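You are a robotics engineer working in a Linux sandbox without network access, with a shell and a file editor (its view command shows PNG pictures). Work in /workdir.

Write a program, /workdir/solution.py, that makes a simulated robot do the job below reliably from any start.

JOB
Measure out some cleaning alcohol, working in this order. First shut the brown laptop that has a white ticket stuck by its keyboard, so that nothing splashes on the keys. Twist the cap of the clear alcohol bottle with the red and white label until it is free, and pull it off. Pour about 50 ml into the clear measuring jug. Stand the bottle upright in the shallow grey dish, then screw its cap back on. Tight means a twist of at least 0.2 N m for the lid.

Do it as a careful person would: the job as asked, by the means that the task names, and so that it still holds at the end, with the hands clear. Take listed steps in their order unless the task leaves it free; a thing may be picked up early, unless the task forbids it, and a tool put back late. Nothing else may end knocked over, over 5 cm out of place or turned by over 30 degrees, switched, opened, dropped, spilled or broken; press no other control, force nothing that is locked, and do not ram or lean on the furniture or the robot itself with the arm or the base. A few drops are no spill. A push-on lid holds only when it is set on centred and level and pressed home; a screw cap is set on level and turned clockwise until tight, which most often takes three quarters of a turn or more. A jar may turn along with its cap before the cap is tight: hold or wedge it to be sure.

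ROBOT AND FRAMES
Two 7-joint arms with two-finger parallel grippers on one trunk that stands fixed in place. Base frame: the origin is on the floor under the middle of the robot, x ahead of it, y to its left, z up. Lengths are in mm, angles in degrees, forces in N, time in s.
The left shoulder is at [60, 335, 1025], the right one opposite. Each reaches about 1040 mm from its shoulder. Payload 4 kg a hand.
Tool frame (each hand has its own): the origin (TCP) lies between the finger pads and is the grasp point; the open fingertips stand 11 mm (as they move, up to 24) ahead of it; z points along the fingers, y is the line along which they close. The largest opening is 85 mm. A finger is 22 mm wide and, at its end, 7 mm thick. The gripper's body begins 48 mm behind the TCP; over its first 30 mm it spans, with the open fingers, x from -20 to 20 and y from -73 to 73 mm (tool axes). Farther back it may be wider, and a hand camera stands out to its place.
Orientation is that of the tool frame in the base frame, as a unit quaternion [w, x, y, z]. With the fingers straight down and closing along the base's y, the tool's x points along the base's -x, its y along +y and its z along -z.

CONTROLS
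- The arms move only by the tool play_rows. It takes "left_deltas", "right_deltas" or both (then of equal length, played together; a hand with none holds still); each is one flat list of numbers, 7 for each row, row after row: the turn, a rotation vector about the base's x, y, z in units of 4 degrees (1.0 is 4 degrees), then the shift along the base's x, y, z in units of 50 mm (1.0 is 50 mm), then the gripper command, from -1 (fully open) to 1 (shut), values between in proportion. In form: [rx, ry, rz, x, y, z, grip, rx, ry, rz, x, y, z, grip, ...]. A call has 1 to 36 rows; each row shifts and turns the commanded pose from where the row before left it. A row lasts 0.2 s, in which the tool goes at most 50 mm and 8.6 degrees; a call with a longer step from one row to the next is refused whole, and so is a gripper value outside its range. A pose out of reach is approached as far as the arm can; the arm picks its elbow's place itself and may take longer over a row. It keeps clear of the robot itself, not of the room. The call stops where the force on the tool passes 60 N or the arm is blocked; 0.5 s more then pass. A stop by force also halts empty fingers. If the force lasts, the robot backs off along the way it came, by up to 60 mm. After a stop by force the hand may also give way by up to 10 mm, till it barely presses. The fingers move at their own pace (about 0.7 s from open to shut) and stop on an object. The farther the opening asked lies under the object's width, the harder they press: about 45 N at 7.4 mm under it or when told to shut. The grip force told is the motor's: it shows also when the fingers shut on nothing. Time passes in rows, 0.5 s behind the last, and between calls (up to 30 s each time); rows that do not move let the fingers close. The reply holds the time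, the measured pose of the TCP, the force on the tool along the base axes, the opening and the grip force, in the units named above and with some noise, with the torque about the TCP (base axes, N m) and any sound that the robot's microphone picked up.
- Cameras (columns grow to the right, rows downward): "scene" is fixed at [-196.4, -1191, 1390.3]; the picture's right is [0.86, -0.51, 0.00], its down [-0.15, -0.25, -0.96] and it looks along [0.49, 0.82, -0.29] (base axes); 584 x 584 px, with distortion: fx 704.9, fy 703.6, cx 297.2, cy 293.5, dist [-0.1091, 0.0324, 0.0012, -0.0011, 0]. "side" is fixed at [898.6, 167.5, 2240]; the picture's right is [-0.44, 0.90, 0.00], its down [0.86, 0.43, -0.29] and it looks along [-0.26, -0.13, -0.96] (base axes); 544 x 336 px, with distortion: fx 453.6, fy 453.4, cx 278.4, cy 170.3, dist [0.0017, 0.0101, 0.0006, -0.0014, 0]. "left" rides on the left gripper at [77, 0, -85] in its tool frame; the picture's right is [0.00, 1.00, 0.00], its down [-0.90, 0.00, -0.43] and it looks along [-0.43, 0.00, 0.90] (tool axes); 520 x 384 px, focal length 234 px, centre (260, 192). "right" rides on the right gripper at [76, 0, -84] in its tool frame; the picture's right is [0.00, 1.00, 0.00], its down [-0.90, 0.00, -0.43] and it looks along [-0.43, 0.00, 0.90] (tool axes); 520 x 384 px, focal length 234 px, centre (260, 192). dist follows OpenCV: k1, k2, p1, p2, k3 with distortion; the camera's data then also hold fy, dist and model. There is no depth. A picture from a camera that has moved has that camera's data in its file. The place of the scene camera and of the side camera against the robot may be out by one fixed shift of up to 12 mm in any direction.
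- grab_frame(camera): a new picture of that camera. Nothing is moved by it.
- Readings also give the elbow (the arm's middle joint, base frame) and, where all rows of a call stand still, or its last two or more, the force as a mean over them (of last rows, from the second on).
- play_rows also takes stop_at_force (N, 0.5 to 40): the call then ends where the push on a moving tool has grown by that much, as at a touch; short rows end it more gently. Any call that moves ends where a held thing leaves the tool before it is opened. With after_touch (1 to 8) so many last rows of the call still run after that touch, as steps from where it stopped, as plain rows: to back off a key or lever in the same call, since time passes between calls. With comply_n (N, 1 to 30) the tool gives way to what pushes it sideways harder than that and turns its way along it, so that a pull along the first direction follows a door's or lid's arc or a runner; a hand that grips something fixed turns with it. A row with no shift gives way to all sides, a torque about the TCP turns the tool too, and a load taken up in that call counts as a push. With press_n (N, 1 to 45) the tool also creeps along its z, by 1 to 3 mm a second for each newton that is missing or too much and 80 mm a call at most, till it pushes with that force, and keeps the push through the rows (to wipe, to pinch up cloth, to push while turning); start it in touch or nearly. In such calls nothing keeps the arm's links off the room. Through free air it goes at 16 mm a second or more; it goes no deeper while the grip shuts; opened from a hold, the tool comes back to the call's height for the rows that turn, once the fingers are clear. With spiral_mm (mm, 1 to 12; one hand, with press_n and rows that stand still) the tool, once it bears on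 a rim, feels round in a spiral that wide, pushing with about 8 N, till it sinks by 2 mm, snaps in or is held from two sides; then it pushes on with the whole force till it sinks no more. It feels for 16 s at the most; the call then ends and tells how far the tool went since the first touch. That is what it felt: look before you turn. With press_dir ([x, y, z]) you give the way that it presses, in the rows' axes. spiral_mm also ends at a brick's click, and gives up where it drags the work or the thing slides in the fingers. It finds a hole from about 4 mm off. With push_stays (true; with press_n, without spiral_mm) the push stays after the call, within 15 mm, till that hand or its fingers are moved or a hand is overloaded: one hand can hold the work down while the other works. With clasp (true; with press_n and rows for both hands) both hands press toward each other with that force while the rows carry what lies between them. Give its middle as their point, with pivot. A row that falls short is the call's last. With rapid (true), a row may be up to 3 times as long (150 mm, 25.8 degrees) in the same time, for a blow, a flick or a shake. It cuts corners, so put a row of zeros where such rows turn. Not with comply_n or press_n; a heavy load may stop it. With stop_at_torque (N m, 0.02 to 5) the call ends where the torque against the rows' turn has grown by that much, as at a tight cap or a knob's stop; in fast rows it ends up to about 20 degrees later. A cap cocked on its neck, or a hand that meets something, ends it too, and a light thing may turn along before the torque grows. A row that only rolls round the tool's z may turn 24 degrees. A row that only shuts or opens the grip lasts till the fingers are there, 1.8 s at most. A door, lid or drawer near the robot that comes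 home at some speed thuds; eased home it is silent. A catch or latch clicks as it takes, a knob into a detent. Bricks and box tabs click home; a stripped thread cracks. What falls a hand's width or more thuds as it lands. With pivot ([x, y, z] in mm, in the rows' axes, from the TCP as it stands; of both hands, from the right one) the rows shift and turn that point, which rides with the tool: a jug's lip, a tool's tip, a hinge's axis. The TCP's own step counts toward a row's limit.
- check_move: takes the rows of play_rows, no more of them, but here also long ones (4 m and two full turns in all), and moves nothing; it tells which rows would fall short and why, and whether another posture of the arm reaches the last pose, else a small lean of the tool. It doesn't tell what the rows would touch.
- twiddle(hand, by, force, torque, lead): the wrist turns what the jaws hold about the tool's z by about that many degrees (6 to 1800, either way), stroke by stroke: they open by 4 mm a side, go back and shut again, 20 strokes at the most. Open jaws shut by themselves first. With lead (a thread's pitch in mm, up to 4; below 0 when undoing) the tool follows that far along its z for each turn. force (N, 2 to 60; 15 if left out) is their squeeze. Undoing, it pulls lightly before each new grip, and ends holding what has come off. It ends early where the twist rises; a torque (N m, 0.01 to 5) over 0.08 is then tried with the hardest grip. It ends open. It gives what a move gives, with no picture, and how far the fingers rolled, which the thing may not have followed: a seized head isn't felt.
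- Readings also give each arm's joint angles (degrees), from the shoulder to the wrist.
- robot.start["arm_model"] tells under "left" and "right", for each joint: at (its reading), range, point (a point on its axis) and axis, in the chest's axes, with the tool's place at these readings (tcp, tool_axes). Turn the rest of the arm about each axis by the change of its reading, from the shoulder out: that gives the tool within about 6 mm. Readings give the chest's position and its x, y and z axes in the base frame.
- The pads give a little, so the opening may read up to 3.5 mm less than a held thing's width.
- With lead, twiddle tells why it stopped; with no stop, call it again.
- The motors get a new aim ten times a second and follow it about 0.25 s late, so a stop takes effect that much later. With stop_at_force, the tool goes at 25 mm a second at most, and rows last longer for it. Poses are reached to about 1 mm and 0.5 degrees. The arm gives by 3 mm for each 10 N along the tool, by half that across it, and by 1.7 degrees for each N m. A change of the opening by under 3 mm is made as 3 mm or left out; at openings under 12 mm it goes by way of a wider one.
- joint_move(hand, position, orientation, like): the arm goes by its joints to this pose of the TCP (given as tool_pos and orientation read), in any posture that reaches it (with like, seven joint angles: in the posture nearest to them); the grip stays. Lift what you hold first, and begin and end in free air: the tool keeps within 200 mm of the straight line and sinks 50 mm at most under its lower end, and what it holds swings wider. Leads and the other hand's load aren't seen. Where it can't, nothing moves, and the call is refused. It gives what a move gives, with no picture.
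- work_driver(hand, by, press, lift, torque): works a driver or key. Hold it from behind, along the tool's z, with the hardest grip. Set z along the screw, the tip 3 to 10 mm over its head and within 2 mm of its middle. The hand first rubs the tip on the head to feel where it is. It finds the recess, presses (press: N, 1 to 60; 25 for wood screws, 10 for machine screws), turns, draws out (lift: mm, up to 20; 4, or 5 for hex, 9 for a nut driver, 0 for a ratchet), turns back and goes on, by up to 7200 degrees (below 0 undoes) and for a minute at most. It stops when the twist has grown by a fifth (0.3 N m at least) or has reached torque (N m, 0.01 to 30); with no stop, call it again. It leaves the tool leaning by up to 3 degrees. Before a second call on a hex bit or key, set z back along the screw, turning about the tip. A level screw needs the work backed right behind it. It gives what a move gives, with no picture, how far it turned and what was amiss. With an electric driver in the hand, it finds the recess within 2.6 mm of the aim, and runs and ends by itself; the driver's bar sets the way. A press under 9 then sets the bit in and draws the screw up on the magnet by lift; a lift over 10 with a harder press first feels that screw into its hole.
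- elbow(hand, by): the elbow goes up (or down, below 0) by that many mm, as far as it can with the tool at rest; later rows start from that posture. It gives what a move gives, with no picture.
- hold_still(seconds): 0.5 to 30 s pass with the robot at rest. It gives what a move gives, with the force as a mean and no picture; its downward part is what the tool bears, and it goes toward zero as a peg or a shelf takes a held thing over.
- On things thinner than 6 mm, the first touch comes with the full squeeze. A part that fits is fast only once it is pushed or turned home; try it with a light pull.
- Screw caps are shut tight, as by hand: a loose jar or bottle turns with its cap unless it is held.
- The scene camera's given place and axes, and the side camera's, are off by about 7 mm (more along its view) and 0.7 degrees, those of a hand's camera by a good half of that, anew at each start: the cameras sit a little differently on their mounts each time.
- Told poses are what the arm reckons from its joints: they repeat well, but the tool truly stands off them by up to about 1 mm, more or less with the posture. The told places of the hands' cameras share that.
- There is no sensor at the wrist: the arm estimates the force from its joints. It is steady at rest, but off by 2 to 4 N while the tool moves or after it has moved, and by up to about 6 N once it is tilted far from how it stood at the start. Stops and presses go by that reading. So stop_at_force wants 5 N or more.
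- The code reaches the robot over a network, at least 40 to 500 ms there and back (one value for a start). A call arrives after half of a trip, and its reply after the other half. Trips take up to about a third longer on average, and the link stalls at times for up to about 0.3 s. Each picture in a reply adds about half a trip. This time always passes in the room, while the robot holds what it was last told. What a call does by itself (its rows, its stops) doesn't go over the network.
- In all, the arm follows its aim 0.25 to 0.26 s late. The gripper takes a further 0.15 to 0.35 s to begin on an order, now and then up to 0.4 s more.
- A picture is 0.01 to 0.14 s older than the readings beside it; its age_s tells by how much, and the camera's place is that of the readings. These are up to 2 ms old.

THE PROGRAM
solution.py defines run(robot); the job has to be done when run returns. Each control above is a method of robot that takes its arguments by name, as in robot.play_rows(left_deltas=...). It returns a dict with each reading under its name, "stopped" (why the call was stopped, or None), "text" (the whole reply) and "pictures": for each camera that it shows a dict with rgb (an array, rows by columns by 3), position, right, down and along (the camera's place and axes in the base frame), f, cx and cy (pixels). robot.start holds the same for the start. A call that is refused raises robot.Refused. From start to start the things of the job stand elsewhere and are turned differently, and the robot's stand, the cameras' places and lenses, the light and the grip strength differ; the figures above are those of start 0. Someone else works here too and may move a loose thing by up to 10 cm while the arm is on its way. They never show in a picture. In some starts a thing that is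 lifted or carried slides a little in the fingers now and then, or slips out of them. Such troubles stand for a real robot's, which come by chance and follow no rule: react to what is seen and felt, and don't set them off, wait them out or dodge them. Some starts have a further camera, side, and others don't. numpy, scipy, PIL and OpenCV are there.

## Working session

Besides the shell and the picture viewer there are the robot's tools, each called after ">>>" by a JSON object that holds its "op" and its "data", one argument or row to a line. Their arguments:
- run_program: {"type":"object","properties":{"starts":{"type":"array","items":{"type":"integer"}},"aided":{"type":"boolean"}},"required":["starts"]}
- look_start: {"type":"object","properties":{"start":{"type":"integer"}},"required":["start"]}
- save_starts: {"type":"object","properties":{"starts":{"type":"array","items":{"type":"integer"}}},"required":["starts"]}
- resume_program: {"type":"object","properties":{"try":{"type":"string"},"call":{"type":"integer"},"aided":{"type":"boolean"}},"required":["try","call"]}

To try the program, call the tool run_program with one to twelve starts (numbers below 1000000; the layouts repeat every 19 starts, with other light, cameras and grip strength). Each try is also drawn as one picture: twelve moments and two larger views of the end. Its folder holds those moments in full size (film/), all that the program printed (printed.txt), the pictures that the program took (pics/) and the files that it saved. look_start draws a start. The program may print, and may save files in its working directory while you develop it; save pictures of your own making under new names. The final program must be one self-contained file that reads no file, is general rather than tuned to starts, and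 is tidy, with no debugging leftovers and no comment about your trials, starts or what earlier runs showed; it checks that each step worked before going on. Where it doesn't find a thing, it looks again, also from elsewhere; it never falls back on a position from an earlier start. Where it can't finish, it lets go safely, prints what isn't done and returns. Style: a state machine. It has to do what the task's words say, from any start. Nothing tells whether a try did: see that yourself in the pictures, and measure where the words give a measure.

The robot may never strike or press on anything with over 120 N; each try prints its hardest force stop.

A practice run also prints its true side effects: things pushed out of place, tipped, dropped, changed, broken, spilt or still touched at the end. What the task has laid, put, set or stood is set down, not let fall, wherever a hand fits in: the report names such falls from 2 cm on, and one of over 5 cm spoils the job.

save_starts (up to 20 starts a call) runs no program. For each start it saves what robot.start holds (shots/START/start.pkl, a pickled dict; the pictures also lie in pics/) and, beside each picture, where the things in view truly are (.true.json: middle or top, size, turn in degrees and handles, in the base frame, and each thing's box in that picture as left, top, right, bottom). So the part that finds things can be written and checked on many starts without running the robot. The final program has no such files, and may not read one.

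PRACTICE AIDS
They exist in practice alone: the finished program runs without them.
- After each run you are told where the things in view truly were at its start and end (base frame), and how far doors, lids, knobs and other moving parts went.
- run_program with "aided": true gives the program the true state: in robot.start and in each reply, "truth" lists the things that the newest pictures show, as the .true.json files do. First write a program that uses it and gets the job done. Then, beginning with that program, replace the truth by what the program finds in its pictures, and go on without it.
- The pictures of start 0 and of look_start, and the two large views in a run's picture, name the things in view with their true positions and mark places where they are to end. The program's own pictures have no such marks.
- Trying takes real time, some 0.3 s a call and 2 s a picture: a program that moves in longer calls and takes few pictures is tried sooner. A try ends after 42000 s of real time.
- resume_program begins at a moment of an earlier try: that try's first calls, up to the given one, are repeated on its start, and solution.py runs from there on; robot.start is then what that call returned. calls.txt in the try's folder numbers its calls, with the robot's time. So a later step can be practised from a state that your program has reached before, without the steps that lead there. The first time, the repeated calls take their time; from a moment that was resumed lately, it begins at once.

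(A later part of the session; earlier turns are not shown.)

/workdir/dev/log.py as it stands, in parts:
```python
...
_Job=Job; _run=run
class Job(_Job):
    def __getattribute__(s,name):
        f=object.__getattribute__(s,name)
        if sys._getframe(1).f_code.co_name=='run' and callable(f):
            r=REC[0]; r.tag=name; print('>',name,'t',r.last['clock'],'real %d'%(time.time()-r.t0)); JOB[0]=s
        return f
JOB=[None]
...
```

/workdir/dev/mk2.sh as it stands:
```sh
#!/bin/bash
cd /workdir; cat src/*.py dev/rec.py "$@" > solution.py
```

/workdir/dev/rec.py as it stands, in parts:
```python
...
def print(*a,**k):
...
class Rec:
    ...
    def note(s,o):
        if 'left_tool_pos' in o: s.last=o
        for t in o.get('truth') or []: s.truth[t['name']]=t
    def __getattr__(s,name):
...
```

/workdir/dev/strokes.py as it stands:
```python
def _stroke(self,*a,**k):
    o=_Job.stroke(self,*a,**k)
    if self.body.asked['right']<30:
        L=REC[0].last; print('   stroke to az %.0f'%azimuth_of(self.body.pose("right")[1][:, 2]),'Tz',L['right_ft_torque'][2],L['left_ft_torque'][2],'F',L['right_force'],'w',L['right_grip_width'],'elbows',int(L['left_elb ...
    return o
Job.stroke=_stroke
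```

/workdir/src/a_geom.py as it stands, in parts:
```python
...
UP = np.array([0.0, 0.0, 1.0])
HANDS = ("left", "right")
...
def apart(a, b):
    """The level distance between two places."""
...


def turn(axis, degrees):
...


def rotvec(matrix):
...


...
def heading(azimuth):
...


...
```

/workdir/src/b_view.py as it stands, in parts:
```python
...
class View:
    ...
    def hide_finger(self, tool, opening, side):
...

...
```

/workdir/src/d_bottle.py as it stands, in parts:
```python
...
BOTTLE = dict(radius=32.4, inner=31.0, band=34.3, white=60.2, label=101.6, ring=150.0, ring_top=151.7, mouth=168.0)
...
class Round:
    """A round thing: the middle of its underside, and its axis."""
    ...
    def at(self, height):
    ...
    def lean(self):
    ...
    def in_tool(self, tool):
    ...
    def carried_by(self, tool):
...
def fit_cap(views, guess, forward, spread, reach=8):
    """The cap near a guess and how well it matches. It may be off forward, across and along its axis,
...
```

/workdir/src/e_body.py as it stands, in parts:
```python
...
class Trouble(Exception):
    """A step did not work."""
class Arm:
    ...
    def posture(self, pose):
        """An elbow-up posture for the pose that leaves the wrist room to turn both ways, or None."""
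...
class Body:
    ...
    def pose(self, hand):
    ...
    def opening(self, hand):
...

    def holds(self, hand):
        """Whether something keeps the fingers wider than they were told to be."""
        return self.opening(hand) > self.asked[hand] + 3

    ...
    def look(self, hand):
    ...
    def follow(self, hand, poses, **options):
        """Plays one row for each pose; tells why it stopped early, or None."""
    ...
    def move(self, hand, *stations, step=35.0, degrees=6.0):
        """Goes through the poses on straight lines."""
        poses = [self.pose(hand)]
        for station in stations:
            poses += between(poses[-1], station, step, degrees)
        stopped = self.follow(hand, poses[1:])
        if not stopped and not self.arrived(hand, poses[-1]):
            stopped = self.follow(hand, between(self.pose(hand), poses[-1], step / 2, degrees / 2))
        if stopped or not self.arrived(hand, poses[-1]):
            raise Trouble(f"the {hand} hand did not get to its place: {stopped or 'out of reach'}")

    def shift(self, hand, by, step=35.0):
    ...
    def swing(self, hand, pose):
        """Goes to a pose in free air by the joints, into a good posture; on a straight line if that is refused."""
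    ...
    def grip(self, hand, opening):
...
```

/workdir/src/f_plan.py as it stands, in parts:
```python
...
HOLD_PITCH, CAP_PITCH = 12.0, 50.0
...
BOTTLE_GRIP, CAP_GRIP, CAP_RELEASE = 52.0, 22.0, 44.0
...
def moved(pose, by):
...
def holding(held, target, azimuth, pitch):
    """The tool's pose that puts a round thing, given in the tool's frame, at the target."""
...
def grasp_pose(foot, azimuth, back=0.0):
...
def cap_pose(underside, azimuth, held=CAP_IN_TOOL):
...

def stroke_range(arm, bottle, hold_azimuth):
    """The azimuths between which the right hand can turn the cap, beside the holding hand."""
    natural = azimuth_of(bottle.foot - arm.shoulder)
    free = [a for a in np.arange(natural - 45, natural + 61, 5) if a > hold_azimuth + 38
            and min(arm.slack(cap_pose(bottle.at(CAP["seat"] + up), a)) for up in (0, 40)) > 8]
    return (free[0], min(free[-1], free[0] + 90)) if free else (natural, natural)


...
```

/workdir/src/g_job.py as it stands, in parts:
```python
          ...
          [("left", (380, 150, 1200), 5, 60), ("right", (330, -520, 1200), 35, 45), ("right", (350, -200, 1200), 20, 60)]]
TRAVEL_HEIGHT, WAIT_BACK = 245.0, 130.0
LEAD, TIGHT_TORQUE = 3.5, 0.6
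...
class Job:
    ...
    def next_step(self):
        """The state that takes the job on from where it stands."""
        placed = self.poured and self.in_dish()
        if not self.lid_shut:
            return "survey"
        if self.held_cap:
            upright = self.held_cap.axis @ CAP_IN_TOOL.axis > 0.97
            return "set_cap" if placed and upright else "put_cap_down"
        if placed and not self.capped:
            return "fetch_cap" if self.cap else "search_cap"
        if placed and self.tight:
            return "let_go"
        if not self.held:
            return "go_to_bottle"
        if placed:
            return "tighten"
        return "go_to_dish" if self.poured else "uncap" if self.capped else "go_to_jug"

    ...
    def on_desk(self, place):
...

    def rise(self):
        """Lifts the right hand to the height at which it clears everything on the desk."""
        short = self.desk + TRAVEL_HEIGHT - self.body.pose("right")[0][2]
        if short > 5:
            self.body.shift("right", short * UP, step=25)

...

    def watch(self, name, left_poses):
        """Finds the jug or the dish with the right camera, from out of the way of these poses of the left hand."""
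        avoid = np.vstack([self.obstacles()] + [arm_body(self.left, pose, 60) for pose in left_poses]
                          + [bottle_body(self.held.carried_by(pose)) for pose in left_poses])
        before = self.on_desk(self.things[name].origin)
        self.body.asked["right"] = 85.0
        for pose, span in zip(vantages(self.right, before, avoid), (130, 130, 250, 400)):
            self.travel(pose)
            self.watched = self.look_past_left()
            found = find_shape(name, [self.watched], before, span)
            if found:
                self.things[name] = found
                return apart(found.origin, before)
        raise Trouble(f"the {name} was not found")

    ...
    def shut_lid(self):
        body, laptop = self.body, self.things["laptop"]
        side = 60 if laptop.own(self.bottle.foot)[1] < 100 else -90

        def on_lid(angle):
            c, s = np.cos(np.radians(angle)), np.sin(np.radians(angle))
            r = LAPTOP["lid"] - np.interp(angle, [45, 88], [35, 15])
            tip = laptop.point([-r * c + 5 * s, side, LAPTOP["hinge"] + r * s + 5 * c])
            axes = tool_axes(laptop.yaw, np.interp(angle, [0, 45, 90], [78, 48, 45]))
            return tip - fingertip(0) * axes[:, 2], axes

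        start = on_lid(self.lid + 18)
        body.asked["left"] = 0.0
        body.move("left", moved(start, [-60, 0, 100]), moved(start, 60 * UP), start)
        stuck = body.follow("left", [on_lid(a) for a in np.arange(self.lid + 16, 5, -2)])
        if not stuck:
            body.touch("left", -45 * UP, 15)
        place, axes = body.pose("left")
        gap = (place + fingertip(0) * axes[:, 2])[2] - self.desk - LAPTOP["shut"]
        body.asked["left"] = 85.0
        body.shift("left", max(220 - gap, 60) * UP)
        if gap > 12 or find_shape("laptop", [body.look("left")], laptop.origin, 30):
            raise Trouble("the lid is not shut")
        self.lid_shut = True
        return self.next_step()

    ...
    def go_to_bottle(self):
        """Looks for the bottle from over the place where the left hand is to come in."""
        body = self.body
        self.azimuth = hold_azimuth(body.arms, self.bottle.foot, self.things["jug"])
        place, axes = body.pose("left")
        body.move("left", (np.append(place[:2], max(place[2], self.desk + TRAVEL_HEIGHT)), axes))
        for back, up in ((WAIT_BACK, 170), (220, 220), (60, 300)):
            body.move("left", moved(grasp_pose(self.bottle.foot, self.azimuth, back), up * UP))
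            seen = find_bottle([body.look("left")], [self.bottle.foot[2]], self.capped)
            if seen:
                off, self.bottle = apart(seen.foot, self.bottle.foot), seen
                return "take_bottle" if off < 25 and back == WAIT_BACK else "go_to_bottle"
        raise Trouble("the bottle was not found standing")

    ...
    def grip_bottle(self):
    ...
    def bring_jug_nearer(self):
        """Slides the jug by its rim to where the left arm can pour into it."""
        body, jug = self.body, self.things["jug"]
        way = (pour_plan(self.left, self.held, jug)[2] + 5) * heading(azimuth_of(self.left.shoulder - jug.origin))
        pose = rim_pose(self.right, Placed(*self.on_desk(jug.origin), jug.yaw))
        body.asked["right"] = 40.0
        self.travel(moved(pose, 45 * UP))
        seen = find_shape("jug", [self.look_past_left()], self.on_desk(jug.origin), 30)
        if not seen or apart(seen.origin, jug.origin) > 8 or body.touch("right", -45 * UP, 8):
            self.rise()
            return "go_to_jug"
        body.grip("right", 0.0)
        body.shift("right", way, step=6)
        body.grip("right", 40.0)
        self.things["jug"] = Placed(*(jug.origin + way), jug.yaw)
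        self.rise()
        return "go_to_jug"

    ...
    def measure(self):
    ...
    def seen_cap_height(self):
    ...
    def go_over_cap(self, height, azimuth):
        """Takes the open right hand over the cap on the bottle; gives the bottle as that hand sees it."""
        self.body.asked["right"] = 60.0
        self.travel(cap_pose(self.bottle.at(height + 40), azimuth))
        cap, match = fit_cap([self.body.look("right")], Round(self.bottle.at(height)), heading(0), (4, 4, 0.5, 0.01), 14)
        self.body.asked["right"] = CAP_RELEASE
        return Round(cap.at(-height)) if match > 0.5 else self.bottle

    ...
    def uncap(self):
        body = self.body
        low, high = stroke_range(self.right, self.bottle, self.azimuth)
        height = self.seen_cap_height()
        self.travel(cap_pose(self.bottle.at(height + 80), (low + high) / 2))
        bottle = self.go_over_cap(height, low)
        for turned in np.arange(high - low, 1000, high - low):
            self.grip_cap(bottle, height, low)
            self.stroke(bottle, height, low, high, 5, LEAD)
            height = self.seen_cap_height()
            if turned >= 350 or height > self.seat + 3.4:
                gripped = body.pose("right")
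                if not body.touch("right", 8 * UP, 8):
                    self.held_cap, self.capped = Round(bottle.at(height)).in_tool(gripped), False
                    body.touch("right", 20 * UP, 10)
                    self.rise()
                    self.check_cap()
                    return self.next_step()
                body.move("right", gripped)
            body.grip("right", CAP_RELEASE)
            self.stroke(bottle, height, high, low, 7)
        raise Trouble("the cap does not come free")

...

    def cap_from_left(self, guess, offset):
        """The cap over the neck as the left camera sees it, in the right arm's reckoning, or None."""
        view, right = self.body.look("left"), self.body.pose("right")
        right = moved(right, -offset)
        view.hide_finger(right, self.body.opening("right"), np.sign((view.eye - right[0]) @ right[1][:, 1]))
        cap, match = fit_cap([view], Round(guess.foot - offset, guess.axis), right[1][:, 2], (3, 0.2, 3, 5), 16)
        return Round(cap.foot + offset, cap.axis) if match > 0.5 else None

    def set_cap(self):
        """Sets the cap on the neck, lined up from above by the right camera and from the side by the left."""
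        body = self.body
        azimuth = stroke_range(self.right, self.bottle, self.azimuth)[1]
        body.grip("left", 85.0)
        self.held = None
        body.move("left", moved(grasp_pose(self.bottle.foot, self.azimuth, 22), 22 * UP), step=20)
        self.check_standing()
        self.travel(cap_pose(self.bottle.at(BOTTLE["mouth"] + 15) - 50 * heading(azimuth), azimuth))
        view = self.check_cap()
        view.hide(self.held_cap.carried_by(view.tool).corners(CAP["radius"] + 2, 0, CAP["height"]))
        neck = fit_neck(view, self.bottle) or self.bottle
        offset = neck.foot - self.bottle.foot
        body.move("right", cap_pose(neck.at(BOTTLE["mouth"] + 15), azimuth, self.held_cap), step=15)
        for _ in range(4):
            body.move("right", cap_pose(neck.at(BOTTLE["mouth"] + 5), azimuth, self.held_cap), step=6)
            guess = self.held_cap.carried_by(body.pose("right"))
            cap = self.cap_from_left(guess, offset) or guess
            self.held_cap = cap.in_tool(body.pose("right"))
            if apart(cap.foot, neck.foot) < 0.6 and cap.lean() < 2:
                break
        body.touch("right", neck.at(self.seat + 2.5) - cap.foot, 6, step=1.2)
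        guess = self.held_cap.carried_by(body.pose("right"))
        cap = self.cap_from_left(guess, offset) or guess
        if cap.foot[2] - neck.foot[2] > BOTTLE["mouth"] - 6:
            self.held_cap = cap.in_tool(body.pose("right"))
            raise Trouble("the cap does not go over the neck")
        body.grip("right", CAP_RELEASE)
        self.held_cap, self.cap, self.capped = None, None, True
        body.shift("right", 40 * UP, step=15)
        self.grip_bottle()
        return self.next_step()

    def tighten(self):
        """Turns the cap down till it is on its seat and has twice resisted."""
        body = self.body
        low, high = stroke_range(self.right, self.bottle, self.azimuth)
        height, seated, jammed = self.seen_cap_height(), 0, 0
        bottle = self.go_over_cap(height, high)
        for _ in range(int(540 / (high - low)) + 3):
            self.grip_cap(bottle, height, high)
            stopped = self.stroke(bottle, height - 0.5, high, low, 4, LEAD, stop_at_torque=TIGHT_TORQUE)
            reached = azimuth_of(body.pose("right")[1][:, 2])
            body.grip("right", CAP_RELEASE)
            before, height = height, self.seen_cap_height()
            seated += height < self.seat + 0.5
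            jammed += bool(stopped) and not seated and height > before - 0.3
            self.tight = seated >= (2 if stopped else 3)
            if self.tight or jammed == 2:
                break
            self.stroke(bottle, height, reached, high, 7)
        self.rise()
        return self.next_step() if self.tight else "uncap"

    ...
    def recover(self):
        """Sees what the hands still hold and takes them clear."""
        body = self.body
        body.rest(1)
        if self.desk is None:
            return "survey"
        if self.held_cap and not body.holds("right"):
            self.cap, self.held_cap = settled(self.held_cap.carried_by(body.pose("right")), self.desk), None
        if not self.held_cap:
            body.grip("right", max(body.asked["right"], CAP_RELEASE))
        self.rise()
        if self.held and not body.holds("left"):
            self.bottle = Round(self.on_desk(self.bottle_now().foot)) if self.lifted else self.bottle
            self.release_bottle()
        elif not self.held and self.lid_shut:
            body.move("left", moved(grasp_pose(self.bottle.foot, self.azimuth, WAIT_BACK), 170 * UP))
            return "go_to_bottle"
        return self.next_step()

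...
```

```bash
cd /workdir; python3 - <<'E'
def sub(f,a,b):
    s=open(f).read(); assert s.count(a)==1,(f,a,s.count(a)); open(f,'w').write(s.replace(a,b))
def between(f,a,b,new):
    s=open(f).read(); i=s.index(a); j=s.index(b,i) if b else len(s); open(f,'w').write(s[:i]+new+s[j:])
G='src/g_job.py'
between(G,'    def rise(self):','    def watch(','''    def rise(self, hand, height=TRAVEL_HEIGHT):
        """Lifts a hand to a height at which it clears everything on the desk."""
        place, axes = self.body.pose(hand)
        top = self.on_desk(place) + height * UP
        if place[2] < top[2] - 5:
            self.body.follow(hand, between((place, axes), (top, axes), 25, 6))
        if self.body.pose(hand)[0][2] < top[2] - 35:
            raise Trouble(f"the {hand} hand did not come up")

    def travel(self, pose, hand="right", unwind=False):
        """Takes a hand to a pose, over everything on the desk; by the joints if the arm needs a new posture."""
        body = self.body
        unwind = unwind or body.wound(hand) or np.linalg.norm(rotvec(pose[1] @ body.pose(hand)[1].T)) > 120
        height = SWING_HEIGHT if unwind else TRAVEL_HEIGHT
        over = moved(pose, max(self.desk + height - pose[0][2], 0) * UP)
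        self.rise(hand, height)
        if unwind:
            body.swing(hand, over)
        body.move(hand, over, pose, step=25 if self.held_cap else 35)

''')
sub(G,'TRAVEL_HEIGHT, WAIT_BACK = 245.0, 130.0','TRAVEL_HEIGHT, SWING_HEIGHT, WAIT_BACK = 245.0, 340.0, 130.0')
s=open(G).read().replace('self.rise()','self.rise("right")'); open(G,'w').write(s)
sub(G,'''        place, axes = body.pose("left")
        body.move("left", (np.append(place[:2], max(place[2], self.desk + TRAVEL_HEIGHT)), axes))
        for back, up in ((WAIT_BACK, 170), (220, 220), (60, 300)):
            body.move("left", moved(grasp_pose(self.bottle.foot, self.azimuth, back), up * UP))
''','''        for back, up in ((WAIT_BACK, 170), (220, 220), (60, 300)):
            self.travel(moved(grasp_pose(self.bottle.foot, self.azimuth, back), up * UP), "left", back == WAIT_BACK)
''')
sub(G,'self.travel(cap_pose(self.bottle.at(height + 80), (low + high) / 2))','self.travel(cap_pose(self.bottle.at(height + 80), (low + high) / 2), unwind=True)')
sub(G,'''        height, seated, jammed = self.seen_cap_height(), 0, 0
''','''        height, seated, jammed = self.seen_cap_height(), 0, 0
        self.travel(cap_pose(self.bottle.at(height + 80), (low + high) / 2), unwind=True)
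''')
sub(G,'''        self.travel(cap_pose(self.bottle.at(height + 40), azimuth))
''','''        self.body.move("right", cap_pose(self.bottle.at(height + 40), azimuth))
''')
between(G,'        body.move("right", cap_pose(neck.at(BOTTLE["mouth"] + 15), azimuth, self.held_cap), step=15)','    def tighten(','''        body.move("right", cap_pose(neck.at(BOTTLE["mouth"] + 15), azimuth, self.held_cap), step=15)
        for aside in (0, 1.2, -1.2):
            for _ in range(3):
                body.move("right", cap_pose(neck.at(BOTTLE["mouth"] + 6), azimuth, self.held_cap), step=4)
                cap = self.check_cap_from_left(offset)
                if apart(cap.foot, neck.foot) < 2 and cap.lean() < 3:
                    break
            path = hooking_path(self.held_cap, neck.at(BOTTLE["mouth"]) + aside * heading(azimuth + 90), azimuth)
            body.move("right", path[0], step=3, degrees=4)
            body.follow("right", path[1:], stop_at_force=7)
            if self.check_cap_from_left(offset).foot[2] < neck.at(BOTTLE["mouth"] - 6)[2]:
                body.grip("right", CAP_RELEASE)
                self.held_cap, self.cap, self.capped = None, None, True
                self.rise("right")
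                self.grip_bottle()
                return self.next_step()
            body.shift("right", 6 * UP, step=3)
        raise Trouble("the cap does not go over the neck")

''')
between(G,'    def cap_from_left(','    def set_cap(','''    def check_cap_from_left(self, offset):
        """Measures from the side how the cap sits in the right hand, whose arm reckons places off by offset."""
        if not self.body.holds("right"):
            raise Trouble("the cap is not in the hand")
        view, tool = self.body.look("left"), moved(self.body.pose("right"), -offset)
        view.hide_finger(tool, self.body.opening("right"), np.sign((view.eye - tool[0]) @ tool[1][:, 1]))
        cap, match = fit_cap([view], self.held_cap.carried_by(tool), tool[1][:, 2], (3, 0.01, 3, 5), 16)
        if match > 0.5:
            self.held_cap = cap.in_tool(tool)
        return self.held_cap.carried_by(self.body.pose("right"))

''')
sub(G,'''            body.move("left", moved(grasp_pose(self.bottle.foot, self.azimuth, WAIT_BACK), 170 * UP))
            return "go_to_bottle"
''','''            return "go_to_bottle"
''')
sub('src/f_plan.py','def stroke_range(','''def hooking_path(held, mouth, azimuth):
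    """Poses that tip the cap, hook its low edge over the neck, draw it back, and level it as it goes down."""
    stations = [holding(held, Round(mouth + out * heading(azimuth) + up * UP, turn(heading(azimuth + 90), tip) @ UP),
                        azimuth, CAP_PITCH)
                for out, up, tip in ((3, 6, 15), (3, 1.3, 15), (-2.2, 1, 15), (-2.2, -3, 6), (0, -6, 0), (0, -10.5, 0))]
    return stations[:1] + [pose for a, b in zip(stations, stations[1:]) for pose in between(a, b, 1.1, 2.5)]


def stroke_range(''')
sub('src/e_body.py','''    def holds(self''','''    def wound(self, hand):
        """Whether one of the arm's rolling joints is near its end."""
        return np.max(np.abs(self.reply[hand + "_joint angles"][::2])) > self.arms[hand].high[::2].min() - 35

    def holds(self''')
sub('src/e_body.py','''        for station in stations:
            poses += between(poses[-1], station, step, degrees)
''','''        for station in stations:
            if station is stations[-1] or np.linalg.norm(station[0] - poses[-1][0]) > 2:
                poses += between(poses[-1], station, step, degrees)
''')
sub('dev/strokes.py',"'elbows',int(L['left_elbow'][2]),int(L['right_elbow'][2]))","'elbows',int(L['left_elbow'][2]),int(L['right_elbow'][2]),'q',np.round(L['right_joint angles']).astype(int).tolist())")
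sub('dev/log.py',"'real %d'%(time.time()-r.t0)); JOB[0]=s","'real %d'%(time.time()-r.t0),'q',*[np.round(r.last[h+'_joint angles']).astype(int).tolist() for h in HANDS],'low elbows',r.low); r.low=[9999,9999]; JOB[0]=s")
sub('dev/rec.py',"        if 'left_tool_pos' in o: s.last=o\n","        if 'left_tool_pos' in o: s.last=o; s.low=[min(a,int(o[h+'_elbow'][2])) for a,h in zip(s.low,HANDS)]\n")
sub('dev/rec.py',"s.n=0;","s.n=0; s.low=[9999,9999];")
E
grep -n "over, pose" src/g_job.py; dev/mk2.sh dev/log.py dev/strokes.py; python3 -c "import solution"
```

```text
122:        body.move(hand, over, pose, step=25 if self.held_cap else 35)
```

```bash
cd /workdir; python3 - <<'E'
def sub(f,a,b):
    s=open(f).read(); assert s.count(a)==1,(f,a,s.count(a)); open(f,'w').write(s.replace(a,b))
sub('src/e_body.py','''            if station is stations[-1] or np.linalg.norm(station[0] - poses[-1][0]) > 2:
                poses += between(poses[-1], station, step, degrees)
''','''            poses += between(poses[-1], station, step, degrees)
''')
E
cat >> dev/log.py <<'E'
def _measure(self):
    t,before=self.tilted,self.level; o=_Job.measure(self)
    print('POUR full %.1f from %.1f tilt %s to %s'%(self.full,before,t,self.level),'held',self.held.foot,self.held.axis.round(3).tolist()); return o
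Job.measure=_measure
E
dev/mk2.sh dev/log.py dev/strokes.py; python3 -c "import solution"
```

```text
(no output)
```

>>> {"op": "run_program", "data": {
  "starts": [160,146,148,153],
  "aided": true
}}

```text
start 160: the program ran to its end; ended at 388 s after 187 calls; force stops 0; side effects: none; picture: runs/020_start160/film.png
truly, at the start (base frame, mm): ticketed laptop lid middle [809.0, 344.0, 914.0], turned to 70.0 degrees (shut 0.0, open 112.0); alcohol bottle middle [493.0, 25.0, 844.0], turned 3.0 degrees; measuring jug middle [563.0, -182.0, 832.0], turned 139.0 degrees; parts dish middle [750.0, -20.0, 766.0], turned 90.0 degrees; lid middle [493.0, 25.0, 923.0], turned 3.0 degrees
truly, at the end (base frame, mm): ticketed laptop lid middle [718.0, 342.0, 786.0], turned to -0.0 degrees (shut 0.0, open 112.0); alcohol bottle middle [751.0, -16.0, 848.0], turned 3.0 degrees; measuring jug middle [563.0, -182.0, 832.0], turned 139.0 degrees; parts dish middle [750.0, -20.0, 766.0], turned 90.0 degrees; lid middle [751.0, -16.0, 927.0], turned 82.0 degrees; mains lead middle [902.0, -120.0, 772.0]; charger lead middle [799.0, -200.0, 763.0]; ticketed laptop middle [720.0, 342.0, 770.0], turned -89.0 degrees; loose mains plug middle [1014.0, -141.0, 767.0], turned -33.0 degrees; laptop charger middle [850.0, -300.0, 775.0], turned 0.0 degrees; charger tip middle [989.0, -260.0, 765.0], turned 11.0 degrees
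truly, parts that move: ticketed laptop lid turns from 0 (shut) to 112 (open) degrees: 70 at the start, -0 to 70 on the way, -0 at the end; ticketed laptop power button slides from 0 (shut) to 2 (open) mm: -0 at the start, -0 to -0 on the way, -0 at the end; ticketed laptop test button slides from 0 (shut) to 2 (open) mm: -0 at the start, -0 to -0 on the way, -0 at the end; right desk top drawer slides from 0 (shut) to 430 (open) mm: 0 at the start, 0 to 0 on the way, 0 at the end; right desk second drawer slides from 0 (shut) to 430 (open) mm: 0 at the start, 0 to 0 on the way, 0 at the end

start 146: the program ran to its end; ended at 328 s after 168 calls; force stops 0; side effects: none; picture: runs/020_start146/film.png
truly, at the start (base frame, mm): ticketed laptop lid middle [909.0, 194.0, 914.0], turned to 70.0 degrees (shut 0.0, open 112.0); alcohol bottle middle [581.0, -114.0, 844.0], turned 44.0 degrees; measuring jug middle [654.0, -291.0, 832.0], turned -108.0 degrees; parts dish middle [850.0, -170.0, 766.0], turned 90.0 degrees; lid middle [581.0, -114.0, 923.0], turned 44.0 degrees
truly, at the end (base frame, mm): ticketed laptop lid middle [818.0, 192.0, 786.0], turned to -0.0 degrees (shut 0.0, open 112.0); alcohol bottle middle [847.0, -171.0, 848.0], turned 48.0 degrees; measuring jug middle [654.0, -291.0, 832.0], turned -108.0 degrees; parts dish middle [850.0, -170.0, 766.0], turned 90.0 degrees; lid middle [875.0, -346.0, 768.0], turned 10.0 degrees; charger lead middle [899.0, -350.0, 763.0]; laptop charger middle [950.0, -450.0, 775.0], turned 0.0 degrees; mains lead middle [1002.0, -270.0, 772.0]; charger tip middle [1089.0, -410.0, 765.0], turned 11.0 degrees; loose mains plug middle [1114.0, -291.0, 767.0], turned -33.0 degrees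; ticketed laptop middle [820.0, 192.0, 770.0], turned -89.0 degrees
truly, parts that move: ticketed laptop lid turns from 0 (shut) to 112 (open) degrees: 70 at the start, -0 to 70 on the way, -0 at the end; ticketed laptop test button slides from 0 (shut) to 2 (open) mm: -0 at the start, -0 to -0 on the way, -0 at the end; right desk top drawer slides from 0 (shut) to 430 (open) mm: 0 at the start, 0 to 0 on the way, 0 at the end; right desk second drawer slides from 0 (shut) to 430 (open) mm: 0 at the start, 0 to 0 on the way, 0 at the end

start 148: the program ran to its end; ended at 219 s after 100 calls; force stops 0; side effects: alcohol bottle/cap is still touched; picture: runs/020_start148/film.png
truly, at the start (base frame, mm): ticketed laptop lid middle [759.0, 144.0, 914.0], turned to 70.0 degrees (shut 0.0, open 112.0); alcohol bottle middle [547.0, -258.0, 844.0], turned -148.0 degrees; measuring jug middle [579.0, -457.0, 832.0], turned -16.0 degrees; parts dish middle [700.0, -220.0, 766.0], turned 90.0 degrees; computer mouse middle [588.0, 599.0, 777.0], turned -80.0 degrees; lid middle [547.0, -258.0, 923.0], turned -149.0 degrees
truly, at the end (base frame, mm): ticketed laptop lid middle [668.0, 142.0, 786.0], turned to -0.0 degrees (shut 0.0, open 112.0); alcohol bottle middle [548.0, -259.0, 844.0], turned -147.0 degrees; measuring jug middle [579.0, -457.0, 832.0], turned -16.0 degrees; parts dish middle [700.0, -220.0, 766.0], turned 90.0 degrees; lid middle [854.0, -141.0, 1038.0], turned 148.0 degrees; ticketed laptop middle [670.0, 142.0, 770.0], turned -89.0 degrees; mains lead middle [852.0, -320.0, 772.0]; loose mains plug middle [964.0, -341.0, 767.0], turned -33.0 degrees; charger lead middle [749.0, -400.0, 763.0]; charger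 tip middle [939.0, -460.0, 765.0], turned 11.0 degrees
truly, parts that move: ticketed laptop lid turns from 0 (shut) to 112 (open) degrees: 70 at the start, -0 to 70 on the way, -0 at the end; ticketed laptop power button slides from 0 (shut) to 2 (open) mm: -0 at the start, -0 to -0 on the way, -0 at the end; ticketed laptop test button slides from 0 (shut) to 2 (open) mm: -0 at the start, -0 to -0 on the way, -0 at the end; right desk top drawer slides from 0 (shut) to 430 (open) mm: 0 at the start, 0 to 0 on the way, 0 at the end; right desk second drawer slides from 0 (shut) to 430 (open) mm: 0 at the start, 0 to 0 on the way, 0 at the end

start 153: the program ran to its end; ended at 322 s after 162 calls; force stops 0; side effects: alcohol bottle/cap is still touched; picture: runs/020_start153/film.png
truly, at the start (base frame, mm): ticketed laptop lid middle [909.0, 144.0, 914.0], turned to 70.0 degrees (shut 0.0, open 112.0); alcohol bottle middle [686.0, -186.0, 844.0], turned 96.0 degrees; measuring jug middle [603.0, -393.0, 832.0], turned 6.0 degrees; parts dish middle [850.0, -220.0, 766.0], turned 90.0 degrees; lid middle [686.0, -186.0, 923.0], turned 96.0 degrees
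truly, at the end (base frame, mm): ticketed laptop lid middle [818.0, 142.0, 786.0], turned to -0.0 degrees (shut 0.0, open 112.0); alcohol bottle middle [852.0, -218.0, 848.0], turned 115.0 degrees; measuring jug middle [603.0, -393.0, 832.0], turned 6.0 degrees; parts dish middle [850.0, -220.0, 766.0], turned 90.0 degrees; lid middle [790.0, -250.0, 994.0], turned 63.0 degrees; charger lead middle [899.0, -400.0, 763.0]; mains lead middle [1002.0, -320.0, 772.0]; laptop charger middle [950.0, -500.0, 775.0], turned 0.0 degrees; loose mains plug middle [1114.0, -341.0, 767.0], turned -33.0 degrees; ticketed laptop middle [820.0, 142.0, 770.0], turned -89.0 degrees; charger tip middle [1089.0, -460.0, 765.0], turned 11.0 degrees
truly, parts that move: ticketed laptop lid turns from 0 (shut) to 112 (open) degrees: 70 at the start, -0 to 70 on the way, -0 at the end; ticketed laptop test button slides from 0 (shut) to 2 (open) mm: -0 at the start, -0 to -0 on the way, -0 at the end; right desk top drawer slides from 0 (shut) to 430 (open) mm: 0 at the start, 0 to 0 on the way, 0 at the end; right desk second drawer slides from 0 (shut) to 430 (open) mm: 0 at the start, 0 to 0 on the way, 0 at the end
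```

```bash
cd /workdir; ls; ls runs | tail -20; wc -l src/*.py dev/*
```

```text
dev
old
pics
runs
shots
solution.py
src
start0
view
012_start125
012_start126
012_start127
013_start124
013_start125
013_start126
013_start127
014_start124
015_start124
016_start124
017_start141
017_start143
017_start145
017_start150
018_start150
019_start150
020_start146
020_start148
020_start153
020_start160
    75 src/a_geom.py
   178 src/b_view.py
   141 src/c_flat.py
   276 src/d_bottle.py
   187 src/e_body.py
   211 src/f_plan.py
   584 src/g_job.py
    28 dev/cal.py
     9 dev/dry.py
    36 dev/kin.py
    45 dev/log.py
     2 dev/mk.sh
     2 dev/mk2.sh
    15 dev/mont.py
    29 dev/rec.py
     6 dev/strokes.py
    10 dev/summ.py
    64 dev/t.py
    16 dev/vis.py
    24 dev/x1.py
     7 dev/x2.py
     7 dev/x3.py
    20 dev/x4.py
    16 dev/x5.py
    99 dev/x_lib.py
  2087 total
```

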